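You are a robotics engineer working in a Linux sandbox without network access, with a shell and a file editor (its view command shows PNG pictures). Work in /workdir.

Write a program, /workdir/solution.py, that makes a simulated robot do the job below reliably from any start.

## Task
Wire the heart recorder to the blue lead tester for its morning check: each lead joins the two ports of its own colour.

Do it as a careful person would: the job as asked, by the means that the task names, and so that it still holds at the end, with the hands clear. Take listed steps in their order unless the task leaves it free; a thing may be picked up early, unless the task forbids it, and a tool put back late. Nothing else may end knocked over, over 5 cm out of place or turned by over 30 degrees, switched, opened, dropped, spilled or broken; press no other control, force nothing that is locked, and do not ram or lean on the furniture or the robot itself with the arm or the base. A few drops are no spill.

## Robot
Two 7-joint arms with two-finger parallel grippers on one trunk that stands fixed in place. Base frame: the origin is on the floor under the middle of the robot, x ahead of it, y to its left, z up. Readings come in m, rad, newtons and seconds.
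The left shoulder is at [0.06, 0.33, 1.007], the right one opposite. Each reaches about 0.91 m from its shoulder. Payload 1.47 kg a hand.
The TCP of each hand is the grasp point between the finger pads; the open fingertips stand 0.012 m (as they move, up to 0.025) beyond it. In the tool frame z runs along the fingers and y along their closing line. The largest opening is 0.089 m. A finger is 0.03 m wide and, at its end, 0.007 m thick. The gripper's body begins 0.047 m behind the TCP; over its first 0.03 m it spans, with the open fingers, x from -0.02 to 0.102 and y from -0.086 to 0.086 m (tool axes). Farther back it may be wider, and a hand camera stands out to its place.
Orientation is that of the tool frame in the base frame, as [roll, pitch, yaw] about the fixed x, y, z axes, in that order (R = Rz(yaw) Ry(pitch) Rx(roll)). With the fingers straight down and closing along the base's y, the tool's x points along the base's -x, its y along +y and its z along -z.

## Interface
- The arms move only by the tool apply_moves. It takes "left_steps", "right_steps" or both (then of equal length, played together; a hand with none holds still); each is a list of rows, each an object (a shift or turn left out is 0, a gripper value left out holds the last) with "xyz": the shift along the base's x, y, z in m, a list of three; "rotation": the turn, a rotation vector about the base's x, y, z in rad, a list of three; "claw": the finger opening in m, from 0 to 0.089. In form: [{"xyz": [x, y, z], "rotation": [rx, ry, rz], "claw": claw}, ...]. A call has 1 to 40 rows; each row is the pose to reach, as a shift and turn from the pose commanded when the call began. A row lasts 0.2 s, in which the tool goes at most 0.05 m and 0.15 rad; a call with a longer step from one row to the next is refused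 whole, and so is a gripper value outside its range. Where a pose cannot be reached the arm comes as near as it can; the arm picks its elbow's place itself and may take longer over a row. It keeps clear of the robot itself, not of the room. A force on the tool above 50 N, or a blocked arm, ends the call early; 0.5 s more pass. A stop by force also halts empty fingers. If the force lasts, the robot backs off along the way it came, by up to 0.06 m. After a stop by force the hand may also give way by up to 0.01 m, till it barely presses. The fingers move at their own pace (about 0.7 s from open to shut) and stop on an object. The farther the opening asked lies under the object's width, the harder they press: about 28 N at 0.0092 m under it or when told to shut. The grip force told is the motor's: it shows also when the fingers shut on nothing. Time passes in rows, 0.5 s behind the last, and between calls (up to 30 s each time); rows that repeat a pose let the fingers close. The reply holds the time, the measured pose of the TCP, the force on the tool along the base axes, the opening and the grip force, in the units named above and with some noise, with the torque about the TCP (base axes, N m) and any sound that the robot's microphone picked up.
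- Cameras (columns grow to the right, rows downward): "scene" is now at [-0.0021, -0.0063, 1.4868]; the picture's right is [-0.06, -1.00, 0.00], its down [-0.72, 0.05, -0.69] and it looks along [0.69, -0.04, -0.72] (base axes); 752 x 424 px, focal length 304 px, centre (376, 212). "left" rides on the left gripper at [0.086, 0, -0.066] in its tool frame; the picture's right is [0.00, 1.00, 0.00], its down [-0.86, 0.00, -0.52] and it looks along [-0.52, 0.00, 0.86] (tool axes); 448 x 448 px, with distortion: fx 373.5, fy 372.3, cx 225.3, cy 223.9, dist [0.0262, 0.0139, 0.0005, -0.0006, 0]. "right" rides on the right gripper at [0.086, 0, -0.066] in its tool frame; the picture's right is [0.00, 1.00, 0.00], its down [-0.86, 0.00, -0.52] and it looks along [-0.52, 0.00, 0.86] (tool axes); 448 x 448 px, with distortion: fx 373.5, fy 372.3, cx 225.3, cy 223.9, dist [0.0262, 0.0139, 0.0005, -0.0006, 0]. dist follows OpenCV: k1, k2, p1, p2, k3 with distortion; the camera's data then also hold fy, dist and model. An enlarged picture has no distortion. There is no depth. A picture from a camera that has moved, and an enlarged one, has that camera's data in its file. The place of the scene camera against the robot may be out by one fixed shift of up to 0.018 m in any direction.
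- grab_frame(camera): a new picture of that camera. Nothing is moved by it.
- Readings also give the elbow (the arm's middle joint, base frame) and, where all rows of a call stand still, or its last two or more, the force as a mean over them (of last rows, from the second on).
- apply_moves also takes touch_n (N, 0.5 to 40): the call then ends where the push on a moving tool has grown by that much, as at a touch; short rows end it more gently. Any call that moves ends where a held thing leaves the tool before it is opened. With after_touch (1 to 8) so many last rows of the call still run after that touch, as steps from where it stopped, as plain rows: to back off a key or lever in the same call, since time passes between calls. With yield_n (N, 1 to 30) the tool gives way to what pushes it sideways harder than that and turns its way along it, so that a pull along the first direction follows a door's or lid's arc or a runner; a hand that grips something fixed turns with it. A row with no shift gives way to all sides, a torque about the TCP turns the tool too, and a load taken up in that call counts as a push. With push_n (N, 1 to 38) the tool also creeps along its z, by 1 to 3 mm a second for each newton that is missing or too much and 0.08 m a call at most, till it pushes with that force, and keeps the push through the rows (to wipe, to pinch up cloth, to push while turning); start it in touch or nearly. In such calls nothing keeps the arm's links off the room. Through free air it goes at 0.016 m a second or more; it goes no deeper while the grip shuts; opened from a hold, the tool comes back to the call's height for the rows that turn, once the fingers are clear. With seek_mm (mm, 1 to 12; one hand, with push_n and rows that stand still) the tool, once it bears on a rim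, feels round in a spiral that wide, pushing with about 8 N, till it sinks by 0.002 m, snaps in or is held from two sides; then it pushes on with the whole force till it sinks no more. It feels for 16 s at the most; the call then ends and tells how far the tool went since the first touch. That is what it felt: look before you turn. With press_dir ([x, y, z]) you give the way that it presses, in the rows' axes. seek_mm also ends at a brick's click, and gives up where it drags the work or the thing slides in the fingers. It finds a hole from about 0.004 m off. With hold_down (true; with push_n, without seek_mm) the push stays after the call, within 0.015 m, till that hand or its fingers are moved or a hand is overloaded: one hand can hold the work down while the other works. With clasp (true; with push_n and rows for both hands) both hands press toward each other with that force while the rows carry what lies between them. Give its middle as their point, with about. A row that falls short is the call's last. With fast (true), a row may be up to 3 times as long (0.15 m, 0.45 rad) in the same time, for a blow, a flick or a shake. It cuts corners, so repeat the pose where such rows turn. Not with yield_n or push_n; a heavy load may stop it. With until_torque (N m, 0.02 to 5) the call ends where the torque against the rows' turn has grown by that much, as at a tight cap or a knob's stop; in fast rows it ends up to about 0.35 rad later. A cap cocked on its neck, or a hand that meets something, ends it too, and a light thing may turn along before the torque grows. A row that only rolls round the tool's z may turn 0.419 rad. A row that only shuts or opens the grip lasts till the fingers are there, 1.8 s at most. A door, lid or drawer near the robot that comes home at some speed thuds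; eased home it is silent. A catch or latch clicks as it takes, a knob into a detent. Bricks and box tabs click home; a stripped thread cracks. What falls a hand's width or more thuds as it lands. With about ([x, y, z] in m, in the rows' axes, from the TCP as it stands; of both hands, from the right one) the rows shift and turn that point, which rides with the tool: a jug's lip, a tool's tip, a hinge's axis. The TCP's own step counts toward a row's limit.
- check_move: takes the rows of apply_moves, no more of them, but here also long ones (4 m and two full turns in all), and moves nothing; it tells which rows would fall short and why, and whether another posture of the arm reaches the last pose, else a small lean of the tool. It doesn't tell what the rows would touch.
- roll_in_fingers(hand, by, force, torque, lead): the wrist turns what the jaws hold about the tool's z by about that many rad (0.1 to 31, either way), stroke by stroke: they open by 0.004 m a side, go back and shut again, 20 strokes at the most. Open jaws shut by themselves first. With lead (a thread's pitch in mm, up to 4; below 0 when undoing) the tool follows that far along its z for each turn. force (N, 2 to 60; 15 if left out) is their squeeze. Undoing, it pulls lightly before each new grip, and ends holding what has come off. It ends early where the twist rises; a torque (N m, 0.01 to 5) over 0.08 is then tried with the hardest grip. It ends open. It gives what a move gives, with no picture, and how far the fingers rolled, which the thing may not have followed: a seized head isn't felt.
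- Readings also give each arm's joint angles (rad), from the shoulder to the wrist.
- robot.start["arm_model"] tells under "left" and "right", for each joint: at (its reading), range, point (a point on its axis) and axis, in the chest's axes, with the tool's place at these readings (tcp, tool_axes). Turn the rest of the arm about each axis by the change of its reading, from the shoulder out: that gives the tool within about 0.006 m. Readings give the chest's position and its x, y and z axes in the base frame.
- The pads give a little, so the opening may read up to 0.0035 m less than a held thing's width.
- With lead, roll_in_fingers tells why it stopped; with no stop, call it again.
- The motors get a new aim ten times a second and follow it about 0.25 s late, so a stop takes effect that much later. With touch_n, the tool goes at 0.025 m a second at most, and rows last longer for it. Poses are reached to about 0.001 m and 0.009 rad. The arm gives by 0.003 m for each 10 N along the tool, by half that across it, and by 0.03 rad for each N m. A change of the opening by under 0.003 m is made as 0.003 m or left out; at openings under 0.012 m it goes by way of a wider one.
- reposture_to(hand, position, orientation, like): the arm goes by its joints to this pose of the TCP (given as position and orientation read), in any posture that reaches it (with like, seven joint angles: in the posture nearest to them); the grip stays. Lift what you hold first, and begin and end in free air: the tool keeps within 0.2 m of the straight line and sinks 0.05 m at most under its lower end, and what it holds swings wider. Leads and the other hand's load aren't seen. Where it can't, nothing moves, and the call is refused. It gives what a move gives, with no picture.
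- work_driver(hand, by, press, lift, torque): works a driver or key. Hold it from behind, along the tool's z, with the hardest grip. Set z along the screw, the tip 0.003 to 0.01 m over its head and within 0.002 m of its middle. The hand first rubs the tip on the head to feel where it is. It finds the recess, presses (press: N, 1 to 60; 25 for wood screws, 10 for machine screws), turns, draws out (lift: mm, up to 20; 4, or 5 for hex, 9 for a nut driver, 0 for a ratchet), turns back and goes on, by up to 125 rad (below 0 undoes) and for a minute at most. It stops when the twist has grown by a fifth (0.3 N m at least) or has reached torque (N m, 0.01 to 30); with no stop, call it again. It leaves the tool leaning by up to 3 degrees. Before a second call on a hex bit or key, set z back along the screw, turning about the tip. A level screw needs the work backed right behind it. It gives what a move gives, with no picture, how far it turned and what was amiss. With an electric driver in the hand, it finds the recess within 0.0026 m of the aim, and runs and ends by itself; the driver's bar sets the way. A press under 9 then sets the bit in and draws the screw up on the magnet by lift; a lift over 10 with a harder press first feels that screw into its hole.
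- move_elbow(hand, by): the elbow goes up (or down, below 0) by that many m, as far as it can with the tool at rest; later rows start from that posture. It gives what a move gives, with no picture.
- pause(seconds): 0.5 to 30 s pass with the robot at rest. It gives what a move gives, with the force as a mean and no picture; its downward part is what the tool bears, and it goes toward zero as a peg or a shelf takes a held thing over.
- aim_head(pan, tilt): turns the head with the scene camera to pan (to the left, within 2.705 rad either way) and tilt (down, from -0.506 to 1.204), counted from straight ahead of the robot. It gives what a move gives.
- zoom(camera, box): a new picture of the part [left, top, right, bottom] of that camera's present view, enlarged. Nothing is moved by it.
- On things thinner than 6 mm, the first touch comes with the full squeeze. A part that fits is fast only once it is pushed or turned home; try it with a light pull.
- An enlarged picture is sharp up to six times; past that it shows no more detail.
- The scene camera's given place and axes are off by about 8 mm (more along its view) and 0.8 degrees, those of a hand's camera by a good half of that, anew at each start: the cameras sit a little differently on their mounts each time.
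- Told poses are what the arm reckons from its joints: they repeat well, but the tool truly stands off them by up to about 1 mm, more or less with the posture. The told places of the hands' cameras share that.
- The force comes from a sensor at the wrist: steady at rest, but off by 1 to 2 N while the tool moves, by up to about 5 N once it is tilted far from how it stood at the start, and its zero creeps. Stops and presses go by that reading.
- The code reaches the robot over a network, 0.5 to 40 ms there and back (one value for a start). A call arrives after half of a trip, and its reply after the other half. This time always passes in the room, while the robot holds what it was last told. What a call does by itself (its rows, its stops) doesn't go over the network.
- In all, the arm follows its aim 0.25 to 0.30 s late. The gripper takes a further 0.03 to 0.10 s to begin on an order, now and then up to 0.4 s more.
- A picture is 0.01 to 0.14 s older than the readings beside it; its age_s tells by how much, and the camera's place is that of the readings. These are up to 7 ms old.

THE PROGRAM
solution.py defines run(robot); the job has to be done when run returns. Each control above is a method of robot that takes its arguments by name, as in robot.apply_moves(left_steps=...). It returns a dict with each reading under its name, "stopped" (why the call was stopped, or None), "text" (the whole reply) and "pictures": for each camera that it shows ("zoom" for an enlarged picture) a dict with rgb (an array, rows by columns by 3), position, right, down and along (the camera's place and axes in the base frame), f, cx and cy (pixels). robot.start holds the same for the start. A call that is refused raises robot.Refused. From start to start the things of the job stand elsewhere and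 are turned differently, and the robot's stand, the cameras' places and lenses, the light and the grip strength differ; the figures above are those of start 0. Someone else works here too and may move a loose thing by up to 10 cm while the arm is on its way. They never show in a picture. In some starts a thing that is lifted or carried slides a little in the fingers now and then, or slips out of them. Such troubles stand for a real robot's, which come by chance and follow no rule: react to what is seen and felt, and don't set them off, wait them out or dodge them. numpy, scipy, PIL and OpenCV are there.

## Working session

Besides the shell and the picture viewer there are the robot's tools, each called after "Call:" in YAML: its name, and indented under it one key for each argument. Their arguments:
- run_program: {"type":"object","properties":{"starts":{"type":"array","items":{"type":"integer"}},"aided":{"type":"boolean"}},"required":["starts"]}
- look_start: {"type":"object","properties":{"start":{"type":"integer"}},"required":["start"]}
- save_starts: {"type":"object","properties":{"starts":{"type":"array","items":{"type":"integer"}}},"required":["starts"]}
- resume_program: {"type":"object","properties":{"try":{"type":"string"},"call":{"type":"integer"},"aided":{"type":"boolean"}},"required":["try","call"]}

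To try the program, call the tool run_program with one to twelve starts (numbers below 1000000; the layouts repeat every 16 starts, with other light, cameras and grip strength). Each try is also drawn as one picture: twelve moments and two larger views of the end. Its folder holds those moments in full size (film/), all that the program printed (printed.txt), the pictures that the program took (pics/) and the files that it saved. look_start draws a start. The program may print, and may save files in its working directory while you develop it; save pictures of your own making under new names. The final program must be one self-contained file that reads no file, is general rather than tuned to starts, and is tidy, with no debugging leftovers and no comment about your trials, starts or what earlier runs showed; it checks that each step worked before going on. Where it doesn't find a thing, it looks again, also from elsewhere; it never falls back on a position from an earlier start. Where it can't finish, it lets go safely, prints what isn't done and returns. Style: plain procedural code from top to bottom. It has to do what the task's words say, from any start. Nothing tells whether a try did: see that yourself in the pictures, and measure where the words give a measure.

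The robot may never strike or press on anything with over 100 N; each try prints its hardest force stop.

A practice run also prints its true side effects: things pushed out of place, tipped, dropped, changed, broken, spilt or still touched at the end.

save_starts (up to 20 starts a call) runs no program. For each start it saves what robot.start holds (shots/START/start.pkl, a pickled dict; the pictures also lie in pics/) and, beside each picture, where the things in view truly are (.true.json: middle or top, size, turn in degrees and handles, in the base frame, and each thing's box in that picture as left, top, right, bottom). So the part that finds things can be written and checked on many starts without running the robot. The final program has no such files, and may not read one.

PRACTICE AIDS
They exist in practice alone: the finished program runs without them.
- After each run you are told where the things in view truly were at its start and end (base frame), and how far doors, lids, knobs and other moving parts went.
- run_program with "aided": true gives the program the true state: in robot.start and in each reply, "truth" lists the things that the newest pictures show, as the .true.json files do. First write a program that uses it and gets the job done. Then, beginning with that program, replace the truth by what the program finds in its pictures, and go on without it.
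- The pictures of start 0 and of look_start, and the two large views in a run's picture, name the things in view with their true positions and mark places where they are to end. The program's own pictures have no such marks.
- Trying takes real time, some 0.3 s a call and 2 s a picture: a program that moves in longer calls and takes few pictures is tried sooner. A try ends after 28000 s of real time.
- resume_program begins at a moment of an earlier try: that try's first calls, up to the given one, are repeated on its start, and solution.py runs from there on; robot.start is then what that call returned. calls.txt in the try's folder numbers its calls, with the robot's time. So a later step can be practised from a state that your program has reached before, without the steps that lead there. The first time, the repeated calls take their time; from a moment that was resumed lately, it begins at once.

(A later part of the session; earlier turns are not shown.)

Call:
run_program:
  starts: [7007,13008,13013,13015,13022,13012,13023,13017,13010,13011,13016,13020]

```text
start 7007: the program ran to its end; ended at 1591 s after 809 calls; force stops 0; side effects: none; picture: runs/047_start7007/film.png
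truly, at the start (base frame, m): green lead middle [0.565, -0.233, 0.742]; green plug middle [0.551, -0.038, 0.746], turned 13.0 degrees; green plug middle [0.601, -0.427, 0.746], turned 13.0 degrees; white lead middle [0.592, -0.045, 0.744]; white plug middle [0.601, 0.149, 0.746], turned -2.0 degrees; white plug middle [0.574, -0.238, 0.746], turned 173.0 degrees; red lead middle [0.599, -0.101, 0.743]; red plug middle [0.569, 0.087, 0.746], turned 9.0 degrees; red plug middle [0.616, -0.293, 0.746], turned 15.0 degrees; black lead middle [0.657, -0.067, 0.742]; black plug middle [0.648, 0.128, 0.746], turned 8.0 degrees; black plug middle [0.666, -0.263, 0.746], turned 9.0 degrees; round tape measure middle [0.6, 0.23, 0.749], turned -90.0 degrees
truly, at the end (base frame, m): green lead middle [0.617, -0.141, 0.767]; green plug middle [0.682, 0.007, 0.782], turned -89.0 degrees; green plug middle [0.701, -0.266, 0.782], turned -172.0 degrees; white lead middle [0.616, -0.053, 0.764]; white plug middle [0.686, 0.091, 0.782], turned -90.0 degrees; white plug middle [0.699, -0.182, 0.782], turned -94.0 degrees; red lead middle [0.597, -0.131, 0.758]; red plug middle [0.68, -0.035, 0.782], turned -94.0 degrees; red plug middle [0.7, -0.224, 0.782], turned -97.0 degrees; black lead middle [0.601, -0.037, 0.763]; black plug middle [0.684, 0.049, 0.782], turned -85.0 degrees; black plug middle [0.698, -0.14, 0.782], turned 109.0 degrees; lead tester middle [0.782, -0.201, 0.782], turned -89.0 degrees; small ward tablet middle [0.645, 0.405, 0.802], turned 180.0 degrees
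Done: each lead joins the two ports of its colour.

start 13008: the program ran to its end; ended at 1736 s after 883 calls; force stops 0; side effects: none; picture: runs/047_start13008/film.png
truly, at the start (base frame, m): green lead middle [0.546, -0.152, 0.742]; green plug middle [0.564, 0.042, 0.746], turned -119.0 degrees; green plug middle [0.529, -0.347, 0.746], turned 0.0 degrees; white lead middle [0.585, -0.051, 0.743]; white plug middle [0.576, 0.14, 0.746], turned -2.0 degrees; white plug middle [0.581, -0.242, 0.746], turned -10.0 degrees; red lead middle [0.638, -0.152, 0.743]; red plug middle [0.624, 0.041, 0.746], turned -4.0 degrees; red plug middle [0.654, -0.345, 0.746], turned 76.0 degrees; black lead middle [0.642, -0.077, 0.743]; black plug middle [0.637, 0.119, 0.746], turned 14.0 degrees; black plug middle [0.654, -0.272, 0.746], turned -23.0 degrees; round tape measure middle [0.6, 0.23, 0.749], turned -90.0 degrees; rounds card middle [0.645, 0.328, 0.797], turned 180.0 degrees; thick memo pad middle [0.695, 0.223, 0.748], turned -87.0 degrees; small ward tablet middle [0.645, 0.405, 0.802], turned 180.0 degrees
truly, at the end (base frame, m): green lead middle [0.6, -0.116, 0.767]; green plug middle [0.684, 0.007, 0.782], turned -84.0 degrees; green plug middle [0.672, -0.25, 0.782], turned 93.0 degrees; white lead middle [0.601, -0.046, 0.76]; white plug middle [0.682, 0.09, 0.782], turned -80.0 degrees; white plug middle [0.679, -0.167, 0.782], turned 89.0 degrees; red lead middle [0.601, -0.111, 0.758]; red plug middle [0.684, -0.035, 0.782], turned -88.0 degrees; red plug middle [0.675, -0.209, 0.782], turned -96.0 degrees; black lead middle [0.593, -0.06, 0.761]; black plug middle [0.683, 0.049, 0.782], turned -90.0 degrees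; black plug middle [0.682, -0.125, 0.782], turned -99.0 degrees; lead tester middle [0.759, -0.194, 0.783], turned -94.0 degrees; small ward tablet middle [0.645, 0.405, 0.802], turned 180.0 degrees
Done: each lead joins the two ports of its colour.

start 13013: the program ran to its end; ended at 1180 s after 616 calls; force stops 0; side effects: none; picture: runs/047_start13013/film.png
truly, at the start (base frame, m): green lead middle [0.546, -0.093, 0.742]; green plug middle [0.553, 0.102, 0.746], turned 4.0 degrees; green plug middle [0.539, -0.289, 0.746], turned 4.0 degrees; white lead middle [0.578, -0.06, 0.742]; white plug middle [0.583, 0.136, 0.746], turned 4.0 degrees; white plug middle [0.573, -0.256, 0.746], turned 4.0 degrees; red lead middle [0.651, -0.21, 0.742]; red plug middle [0.614, -0.015, 0.746], turned 21.0 degrees; red plug middle [0.729, -0.39, 0.746], turned 22.0 degrees; black lead middle [0.637, -0.08, 0.743]; black plug middle [0.623, 0.117, 0.746], turned 7.0 degrees; black plug middle [0.636, -0.275, 0.746], turned 4.0 degrees; round tape measure middle [0.6, 0.23, 0.749], turned -90.0 degrees
truly, at the end (base frame, m): green lead middle [0.603, -0.133, 0.766]; green plug middle [0.688, 0.003, 0.782], turned -93.0 degrees; green plug middle [0.673, -0.268, 0.782], turned -147.0 degrees; white lead middle [0.607, -0.051, 0.767]; white plug middle [0.693, 0.087, 0.782], turned -90.0 degrees; white plug middle [0.681, -0.185, 0.782], turned -103.0 degrees; red lead middle [0.586, -0.145, 0.761]; red plug middle [0.686, -0.039, 0.782], turned -92.0 degrees; red plug middle [0.677, -0.227, 0.782], turned -97.0 degrees; black lead middle [0.596, -0.042, 0.761]; black plug middle [0.69, 0.045, 0.782], turned -90.0 degrees; black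 plug middle [0.686, -0.143, 0.782], turned 86.0 degrees; lead tester middle [0.761, -0.214, 0.783], turned -96.0 degrees; small ward tablet middle [0.645, 0.405, 0.802], turned 180.0 degrees
Done: each lead joins the two ports of its colour.

start 13015: the program ran to its end; ended at 1352 s after 649 calls; force stops 0; side effects: none; picture: runs/047_start13015/film.png
truly, at the start (base frame, m): green lead middle [0.536, -0.26, 0.742]; green plug middle [0.534, -0.064, 0.746], turned 6.0 degrees; green plug middle [0.538, -0.456, 0.746], turned 7.0 degrees; white lead middle [0.669, -0.251, 0.742]; white plug middle [0.682, -0.057, 0.746], turned 2.0 degrees; white plug middle [0.656, -0.445, 0.746], turned 3.0 degrees; red lead middle [0.618, -0.155, 0.742]; red plug middle [0.618, 0.041, 0.746], turned 6.0 degrees; red plug middle [0.617, -0.351, 0.746], turned 6.0 degrees; black lead middle [0.652, -0.181, 0.744]; black plug middle [0.648, 0.013, 0.746], turned -1.0 degrees; black plug middle [0.661, -0.375, 0.746], turned -175.0 degrees; round tape measure middle [0.6, 0.13, 0.749], turned -90.0 degrees; rounds card middle [0.645, 0.228, 0.797], turned 180.0 degrees; thick memo pad middle [0.695, 0.123, 0.748], turned -87.0 degrees; small ward tablet middle [0.645, 0.305, 0.802], turned 180.0 degrees
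truly, at the end (base frame, m): green lead middle [0.606, -0.23, 0.769]; green plug middle [0.704, -0.102, 0.782], turned -84.0 degrees; green plug middle [0.676, -0.358, 0.782], turned -97.0 degrees; white lead middle [0.608, -0.15, 0.765]; white plug middle [0.702, -0.018, 0.782], turned -85.0 degrees; white plug middle [0.678, -0.274, 0.782], turned 93.0 degrees; red lead middle [0.599, -0.213, 0.758]; red plug middle [0.705, -0.144, 0.782], turned -84.0 degrees; red plug middle [0.677, -0.317, 0.782], turned 95.0 degrees; black lead middle [0.595, -0.153, 0.76]; black plug middle [0.703, -0.06, 0.782], turned -83.0 degrees; black plug middle [0.678, -0.233, 0.782], turned -115.0 degrees; lead tester middle [0.759, -0.297, 0.783], turned -91.0 degrees; orange clipboard pen flap middle [0.588, 0.51, 0.793], turned to 90.0 degrees (shut 0.0, open 91.0)
truly, parts that move: orange clipboard pen flap turns from 0 (shut) to 91 (open) degrees: 90 at the start, 90 to 90 on the way, 90 at the end
Done: each lead joins the two ports of its colour.

start 13022: the program ran to its end; ended at 1284 s after 652 calls; force stops 0; side effects: none; picture: runs/047_start13022/film.png
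truly, at the start (base frame, m): green lead middle [0.527, -0.082, 0.742]; green plug middle [0.53, 0.114, 0.746], turned 5.0 degrees; green plug middle [0.523, -0.278, 0.746], turned 5.0 degrees; white lead middle [0.579, -0.13, 0.743]; white plug middle [0.58, 0.064, 0.746], turned -2.0 degrees; white plug middle [0.583, -0.325, 0.746], turned 152.0 degrees; red lead middle [0.598, -0.041, 0.742]; red plug middle [0.58, 0.154, 0.746], turned 9.0 degrees; red plug middle [0.612, -0.236, 0.746], turned 7.0 degrees; black lead middle [0.658, -0.072, 0.742]; black plug middle [0.667, 0.124, 0.746], turned 3.0 degrees; black plug middle [0.65, -0.268, 0.746], turned 3.0 degrees; round tape measure middle [0.6, 0.23, 0.749], turned -90.0 degrees; rounds card middle [0.645, 0.328, 0.797], turned 180.0 degrees; thick memo pad middle [0.695, 0.223, 0.748], turned -87.0 degrees; small ward tablet middle [0.645, 0.405, 0.802], turned 180.0 degrees
truly, at the end (base frame, m): green lead middle [0.644, -0.143, 0.778]; green plug middle [0.686, 0.007, 0.782], turned -92.0 degrees; green plug middle [0.689, -0.271, 0.782], turned 101.0 degrees; white lead middle [0.618, -0.051, 0.769]; white plug middle [0.691, 0.091, 0.782], turned -100.0 degrees; white plug middle [0.696, -0.187, 0.782], turned 94.0 degrees; red lead middle [0.593, -0.128, 0.761]; red plug middle [0.684, -0.034, 0.782], turned 86.0 degrees; red plug middle [0.693, -0.229, 0.782], turned 85.0 degrees; black lead middle [0.6, -0.052, 0.758]; black plug middle [0.689, 0.049, 0.782], turned -90.0 degrees; black plug middle [0.7, -0.145, 0.782], turned 89.0 degrees; lead tester middle [0.776, -0.215, 0.783], turned -95.0 degrees; small ward tablet middle [0.645, 0.405, 0.802], turned 180.0 degrees
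Done: each lead joins the two ports of its colour.

start 13012: the program ran to its end; ended at 1442 s after 726 calls; force stops 0; side effects: none; picture: runs/047_start13012/film.png
truly, at the start (base frame, m): green lead middle [0.561, -0.173, 0.742]; green plug middle [0.55, 0.023, 0.746], turned 9.0 degrees; green plug middle [0.572, -0.369, 0.746], turned 10.0 degrees; white lead middle [0.565, 0.006, 0.742]; white plug middle [0.534, 0.2, 0.746], turned 12.0 degrees; white plug middle [0.582, -0.189, 0.746], turned 13.0 degrees; red lead middle [0.656, -0.163, 0.743]; red plug middle [0.629, 0.031, 0.746], turned 12.0 degrees; red plug middle [0.663, -0.357, 0.746], turned 14.0 degrees; black lead middle [0.619, -0.027, 0.743]; black plug middle [0.59, 0.159, 0.746], turned 16.0 degrees; black plug middle [0.634, -0.216, 0.746], turned -5.0 degrees; round tape measure middle [0.6, 0.23, 0.749], turned -90.0 degrees
truly, at the end (base frame, m): green lead middle [0.606, -0.134, 0.761]; green plug middle [0.67, -0.016, 0.782], turned -82.0 degrees; white lead middle [0.627, -0.059, 0.757]; white plug middle [0.669, 0.069, 0.782], turned 25.0 degrees; white plug middle [0.749, -0.183, 0.782], turned -113.0 degrees; red lead middle [0.619, -0.12, 0.762]; red plug middle [0.67, -0.057, 0.782], turned -73.0 degrees; black lead middle [0.644, -0.036, 0.758]; black plug middle [0.669, 0.026, 0.782], turned 96.0 degrees; black plug middle [0.765, -0.144, 0.782], turned -114.0 degrees; round tape measure middle [0.6, 0.23, 0.749], turned -90.0 degrees; thick memo pad middle [0.695, 0.223, 0.748], turned -87.0 degrees; rounds card middle [0.645, 0.328, 0.797], turned 180.0 degrees; heart recorder middle [0.802, 0.007, 0.783], turned -89.0 degrees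; desk file holder middle [0.645, 0.37, 0.76], turned -90.0 degrees; small ward tablet middle [0.645, 0.405, 0.802], turned 180.0 degrees
Done: each lead joins the two ports of its colour.

start 13023: the program ran to its end; ended at 1163 s after 590 calls; force stops 0; side effects: none; picture: runs/047_start13023/film.png
truly, at the start (base frame, m): green lead middle [0.565, -0.233, 0.742]; green plug middle [0.551, -0.038, 0.746], turned 13.0 degrees; green plug middle [0.601, -0.427, 0.746], turned 13.0 degrees; white lead middle [0.592, -0.045, 0.744]; white plug middle [0.601, 0.149, 0.746], turned -2.0 degrees; white plug middle [0.574, -0.238, 0.746], turned 173.0 degrees; red lead middle [0.599, -0.101, 0.743]; red plug middle [0.569, 0.087, 0.746], turned 9.0 degrees; red plug middle [0.616, -0.293, 0.746], turned 15.0 degrees; black lead middle [0.657, -0.067, 0.742]; black plug middle [0.648, 0.128, 0.746], turned 8.0 degrees; black plug middle [0.666, -0.263, 0.746], turned 9.0 degrees; round tape measure middle [0.6, 0.23, 0.749], turned -90.0 degrees
truly, at the end (base frame, m): green lead middle [0.614, -0.138, 0.769]; green plug middle [0.682, 0.007, 0.782], turned -91.0 degrees; green plug middle [0.701, -0.266, 0.782], turned -128.0 degrees; white lead middle [0.612, -0.052, 0.766]; white plug middle [0.686, 0.091, 0.782], turned -93.0 degrees; white plug middle [0.699, -0.182, 0.782], turned -95.0 degrees; red lead middle [0.602, -0.123, 0.765]; red plug middle [0.68, -0.035, 0.782], turned -93.0 degrees; red plug middle [0.7, -0.224, 0.782], turned 101.0 degrees; black lead middle [0.601, -0.038, 0.766]; black plug middle [0.684, 0.049, 0.782], turned -91.0 degrees; black plug middle [0.698, -0.14, 0.782], turned 102.0 degrees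; lead tester middle [0.782, -0.201, 0.783], turned -89.0 degrees; small ward tablet middle [0.645, 0.405, 0.802], turned 180.0 degrees
Done: each lead joins the two ports of its colour.

start 13017: the program ran to its end; ended at 1566 s after 765 calls; force stops 0; side effects: none; picture: runs/047_start13017/film.png
truly, at the start (base frame, m): green lead middle [0.606, -0.367, 0.742]; green plug middle [0.588, -0.172, 0.746], turned 11.0 degrees; green plug middle [0.624, -0.563, 0.746], turned 11.0 degrees; white lead middle [0.628, -0.238, 0.742]; white plug middle [0.626, -0.043, 0.746], turned 6.0 degrees; white plug middle [0.63, -0.435, 0.746], turned 6.0 degrees; red lead middle [0.707, -0.375, 0.755]; red plug middle [0.686, -0.19, 0.746], turned -162.0 degrees; red plug middle [0.689, -0.564, 0.746], turned -10.0 degrees; black lead middle [0.699, -0.292, 0.742]; black plug middle [0.701, -0.097, 0.746], turned 5.0 degrees; black plug middle [0.699, -0.487, 0.746], turned 6.0 degrees; round tape measure middle [0.65, 0.03, 0.749], turned -90.0 degrees; rounds card middle [0.695, 0.129, 0.797], turned -180.0 degrees; small ward tablet middle [0.695, 0.205, 0.802], turned -180.0 degrees; desk file holder middle [0.695, 0.17, 0.76], turned -90.0 degrees
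truly, at the end (base frame, m): green lead middle [0.648, -0.349, 0.766]; green plug middle [0.735, -0.21, 0.782], turned -85.0 degrees; white lead middle [0.647, -0.269, 0.757]; white plug middle [0.73, -0.127, 0.782], turned -68.0 degrees; red lead middle [0.647, -0.322, 0.765]; red plug middle [0.737, -0.252, 0.782], turned 95.0 degrees; black lead middle [0.649, -0.285, 0.762]; black plug middle [0.732, -0.168, 0.782], turned -85.0 degrees; round tape measure middle [0.65, 0.03, 0.749], turned -90.0 degrees; thick memo pad middle [0.745, 0.023, 0.748], turned -87.0 degrees; rounds card middle [0.695, 0.129, 0.797], turned -180.0 degrees; heart recorder middle [0.865, -0.182, 0.783], turned -87.0 degrees; desk file holder middle [0.695, 0.17, 0.76], turned -90.0 degrees; small ward tablet middle [0.695, 0.205, 0.802], turned -180.0 degrees; lead tester middle [0.8, -0.419, 0.783], turned -90.0 degrees; orange clipboard pen flap middle [0.637, 0.41, 0.793], turned to 90.0 degrees (shut 0.0, open 91.0)
truly, parts that move: orange clipboard pen flap turns from 0 (shut) to 91 (open) degrees: 90 at the start, 90 to 90 on the way, 90 at the end
Done: each lead joins the two ports of its colour.

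start 13010: the program ran to its end; ended at 1208 s after 633 calls; force stops 0; side effects: none; picture: runs/047_start13010/film.png
truly, at the start (base frame, m): green lead middle [0.669, -0.386, 0.742]; green plug middle [0.669, -0.19, 0.746], turned 6.0 degrees; green plug middle [0.669, -0.582, 0.746], turned 6.0 degrees; white lead middle [0.56, -0.229, 0.742]; white plug middle [0.542, -0.034, 0.746], turned 11.0 degrees; white plug middle [0.578, -0.424, 0.746], turned 11.0 degrees; red lead middle [0.633, -0.307, 0.743]; red plug middle [0.63, -0.111, 0.746], turned 4.0 degrees; red plug middle [0.632, -0.503, 0.746], turned 5.0 degrees; black lead middle [0.622, -0.192, 0.742]; black plug middle [0.595, 0.002, 0.746], turned 14.0 degrees; black plug middle [0.649, -0.386, 0.746], turned 15.0 degrees; round tape measure middle [0.6, 0.08, 0.749], turned -90.0 degrees; rounds card middle [0.645, 0.178, 0.797], turned 180.0 degrees; thick memo pad middle [0.695, 0.073, 0.748], turned -87.0 degrees; small ward tablet middle [0.645, 0.255, 0.802], turned 180.0 degrees
truly, at the end (base frame, m): green lead middle [0.613, -0.292, 0.761]; green plug middle [0.69, -0.16, 0.782], turned -86.0 degrees; white lead middle [0.62, -0.208, 0.765]; white plug middle [0.688, -0.076, 0.782], turned -84.0 degrees; red lead middle [0.621, -0.317, 0.773]; red plug middle [0.692, -0.202, 0.782], turned -79.0 degrees; black lead middle [0.609, -0.214, 0.757]; black plug middle [0.689, -0.118, 0.782], turned -83.0 degrees; round tape measure middle [0.6, 0.08, 0.749], turned -90.0 degrees; thick memo pad middle [0.695, 0.073, 0.748], turned -87.0 degrees; rounds card middle [0.645, 0.178, 0.797], turned 180.0 degrees; heart recorder middle [0.822, -0.135, 0.783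], turned -88.0 degrees; desk file holder middle [0.645, 0.22, 0.76], turned -90.0 degrees; small ward tablet middle [0.645, 0.255, 0.802], turned 180.0 degrees; orange clipboard pen flap middle [0.588, 0.46, 0.793], turned to 90.0 degrees (shut 0.0, open 91.0); chart marker middle [0.791, 0.145, 0.758], turned -90.0 degrees
truly, parts that move: orange clipboard pen flap turns from 0 (shut) to 91 (open) degrees: 90 at the start, 90 to 90 on the way, 90 at the end
Done: each lead joins the two ports of its colour.

start 13011: the program ran to its end; ended at 1250 s after 619 calls; force stops 0; side effects: none; picture: runs/047_start13011/film.png
truly, at the start (base frame, m): green lead middle [0.551, -0.2, 0.742]; green plug middle [0.544, -0.004, 0.746], turned 8.0 degrees; green plug middle [0.557, -0.396, 0.746], turned 8.0 degrees; white lead middle [0.582, -0.093, 0.742]; white plug middle [0.578, 0.103, 0.746], turned 7.0 degrees; white plug middle [0.585, -0.289, 0.746], turned 7.0 degrees; red lead middle [0.628, -0.075, 0.742]; red plug middle [0.626, 0.121, 0.746], turned 6.0 degrees; red plug middle [0.63, -0.271, 0.746], turned 7.0 degrees; black lead middle [0.658, -0.078, 0.742]; black plug middle [0.658, 0.118, 0.746], turned 5.0 degrees; black plug middle [0.658, -0.274, 0.746], turned 6.0 degrees; round tape measure middle [0.6, 0.23, 0.749], turned -90.0 degrees; lead tester middle [0.778, -0.205, 0.782], turned -92.0 degrees
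truly, at the end (base frame, m): green lead middle [0.613, -0.141, 0.77]; green plug middle [0.678, 0.004, 0.782], turned -92.0 degrees; green plug middle [0.694, -0.264, 0.782], turned -115.0 degrees; white lead middle [0.612, -0.051, 0.763]; white plug middle [0.682, 0.088, 0.782], turned -102.0 degrees; white plug middle [0.697, -0.18, 0.782], turned 119.0 degrees; red lead middle [0.608, -0.101, 0.761]; red plug middle [0.676, -0.038, 0.782], turned -81.0 degrees; red plug middle [0.695, -0.222, 0.782], turned 103.0 degrees; black lead middle [0.597, -0.064, 0.759]; black plug middle [0.68, 0.046, 0.782], turned 86.0 degrees; black plug middle [0.699, -0.138, 0.782], turned 90.0 degrees; lead tester middle [0.778, -0.205, 0.783], turned -92.0 degrees; small ward tablet middle [0.645, 0.405, 0.802], turned 180.0 degrees
Done: each lead joins the two ports of its colour.

start 13016: the program ran to its end; ended at 1289 s after 654 calls; force stops 0; side effects: none; picture: runs/047_start13016/film.png
truly, at the start (base frame, m): green lead middle [0.571, -0.368, 0.742]; green plug middle [0.559, -0.173, 0.746], turned 28.0 degrees; green plug middle [0.598, -0.566, 0.746], turned 4.0 degrees; white lead middle [0.615, -0.253, 0.742]; white plug middle [0.624, -0.059, 0.746], turned 5.0 degrees; white plug middle [0.608, -0.449, 0.746], turned 2.0 degrees; red lead middle [0.639, -0.24, 0.743]; red plug middle [0.589, -0.049, 0.746], turned -167.0 degrees; red plug middle [0.668, -0.433, 0.746], turned 9.0 degrees; black lead middle [0.705, -0.347, 0.742]; black plug middle [0.709, -0.151, 0.746], turned 4.0 degrees; black plug middle [0.7, -0.543, 0.746], turned 5.0 degrees; round tape measure middle [0.65, 0.03, 0.749], turned -90.0 degrees;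 rounds card middle [0.695, 0.129, 0.797], turned -180.0 degrees; small ward tablet middle [0.695, 0.205, 0.802], turned -180.0 degrees
truly, at the end (base frame, m): green lead middle [0.652, -0.347, 0.764]; green plug middle [0.742, -0.208, 0.782], turned 86.0 degrees; white lead middle [0.654, -0.266, 0.761]; white plug middle [0.734, -0.124, 0.782], turned -76.0 degrees; red lead middle [0.656, -0.332, 0.76]; red plug middle [0.746, -0.25, 0.782], turned 97.0 degrees; black lead middle [0.652, -0.293, 0.761]; black plug middle [0.738, -0.166, 0.782], turned -84.0 degrees; round tape measure middle [0.65, 0.03, 0.749], turned -90.0 degrees; thick memo pad middle [0.745, 0.023, 0.748], turned -87.0 degrees; rounds card middle [0.695, 0.129, 0.797], turned -180.0 degrees; heart recorder middle [0.872, -0.175, 0.783], turned -85.0 degrees; desk file holder middle [0.695, 0.17, 0.76], turned -90.0 degrees; small ward tablet middle [0.695, 0.205, 0.802], turned -180.0 degrees; chart marker middle [0.841, 0.095, 0.758], turned -90.0 degrees; orange clipboard pen flap middle [0.637, 0.41, 0.793], turned to 90.0 degrees (shut 0.0, open 91.0)
truly, parts that move: orange clipboard pen flap turns from 0 (shut) to 91 (open) degrees: 90 at the start, 90 to 90 on the way, 90 at the end
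Done: each lead joins the two ports of its colour.

start 13020: the program ran to its end; ended at 1610 s after 834 calls; force stops 0; side effects: none; picture: runs/047_start13020/film.png
truly, at the start (base frame, m): green lead middle [0.571, -0.2, 0.744]; green plug middle [0.542, -0.013, 0.749], turned -34.0 degrees; green plug middle [0.59, -0.392, 0.746], turned 45.0 degrees; white lead middle [0.553, -0.09, 0.743]; white plug middle [0.552, 0.105, 0.746], turned 21.0 degrees; white plug middle [0.563, -0.285, 0.746], turned 7.0 degrees; red lead middle [0.625, -0.074, 0.742]; red plug middle [0.624, 0.122, 0.746], turned 6.0 degrees; red plug middle [0.626, -0.269, 0.746], turned 6.0 degrees; black lead middle [0.658, -0.078, 0.742]; black plug middle [0.658, 0.118, 0.746], turned 5.0 degrees; black plug middle [0.658, -0.274, 0.746], turned 6.0 degrees; round tape measure middle [0.6, 0.23, 0.749], turned -90.0 degrees
truly, at the end (base frame, m): green lead middle [0.633, -0.132, 0.767]; green plug middle [0.68, 0.007, 0.782], turned -89.0 degrees; white lead middle [0.622, -0.045, 0.769]; white plug middle [0.682, 0.091, 0.782], turned 24.0 degrees; red lead middle [0.618, -0.105, 0.763]; red plug middle [0.679, -0.035, 0.782], turned -90.0 degrees; black lead middle [0.65, -0.066, 0.773]; black plug middle [0.681, 0.049, 0.782], turned 89.0 degrees; round tape measure middle [0.6, 0.23, 0.749], turned -90.0 degrees; thick memo pad middle [0.695, 0.223, 0.748], turned -87.0 degrees; rounds card middle [0.645, 0.329, 0.797], turned -180.0 degrees; heart recorder middle [0.813, 0.025, 0.783], turned -91.0 degrees; desk file holder middle [0.645, 0.37, 0.76], turned -90.0 degrees; small ward tablet middle [0.645, 0.405, 0.802], turned -180.0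 degrees; chart marker middle [0.791, 0.295, 0.758], turned -90.0 degrees
Done: each lead joins the two ports of its colour.
```

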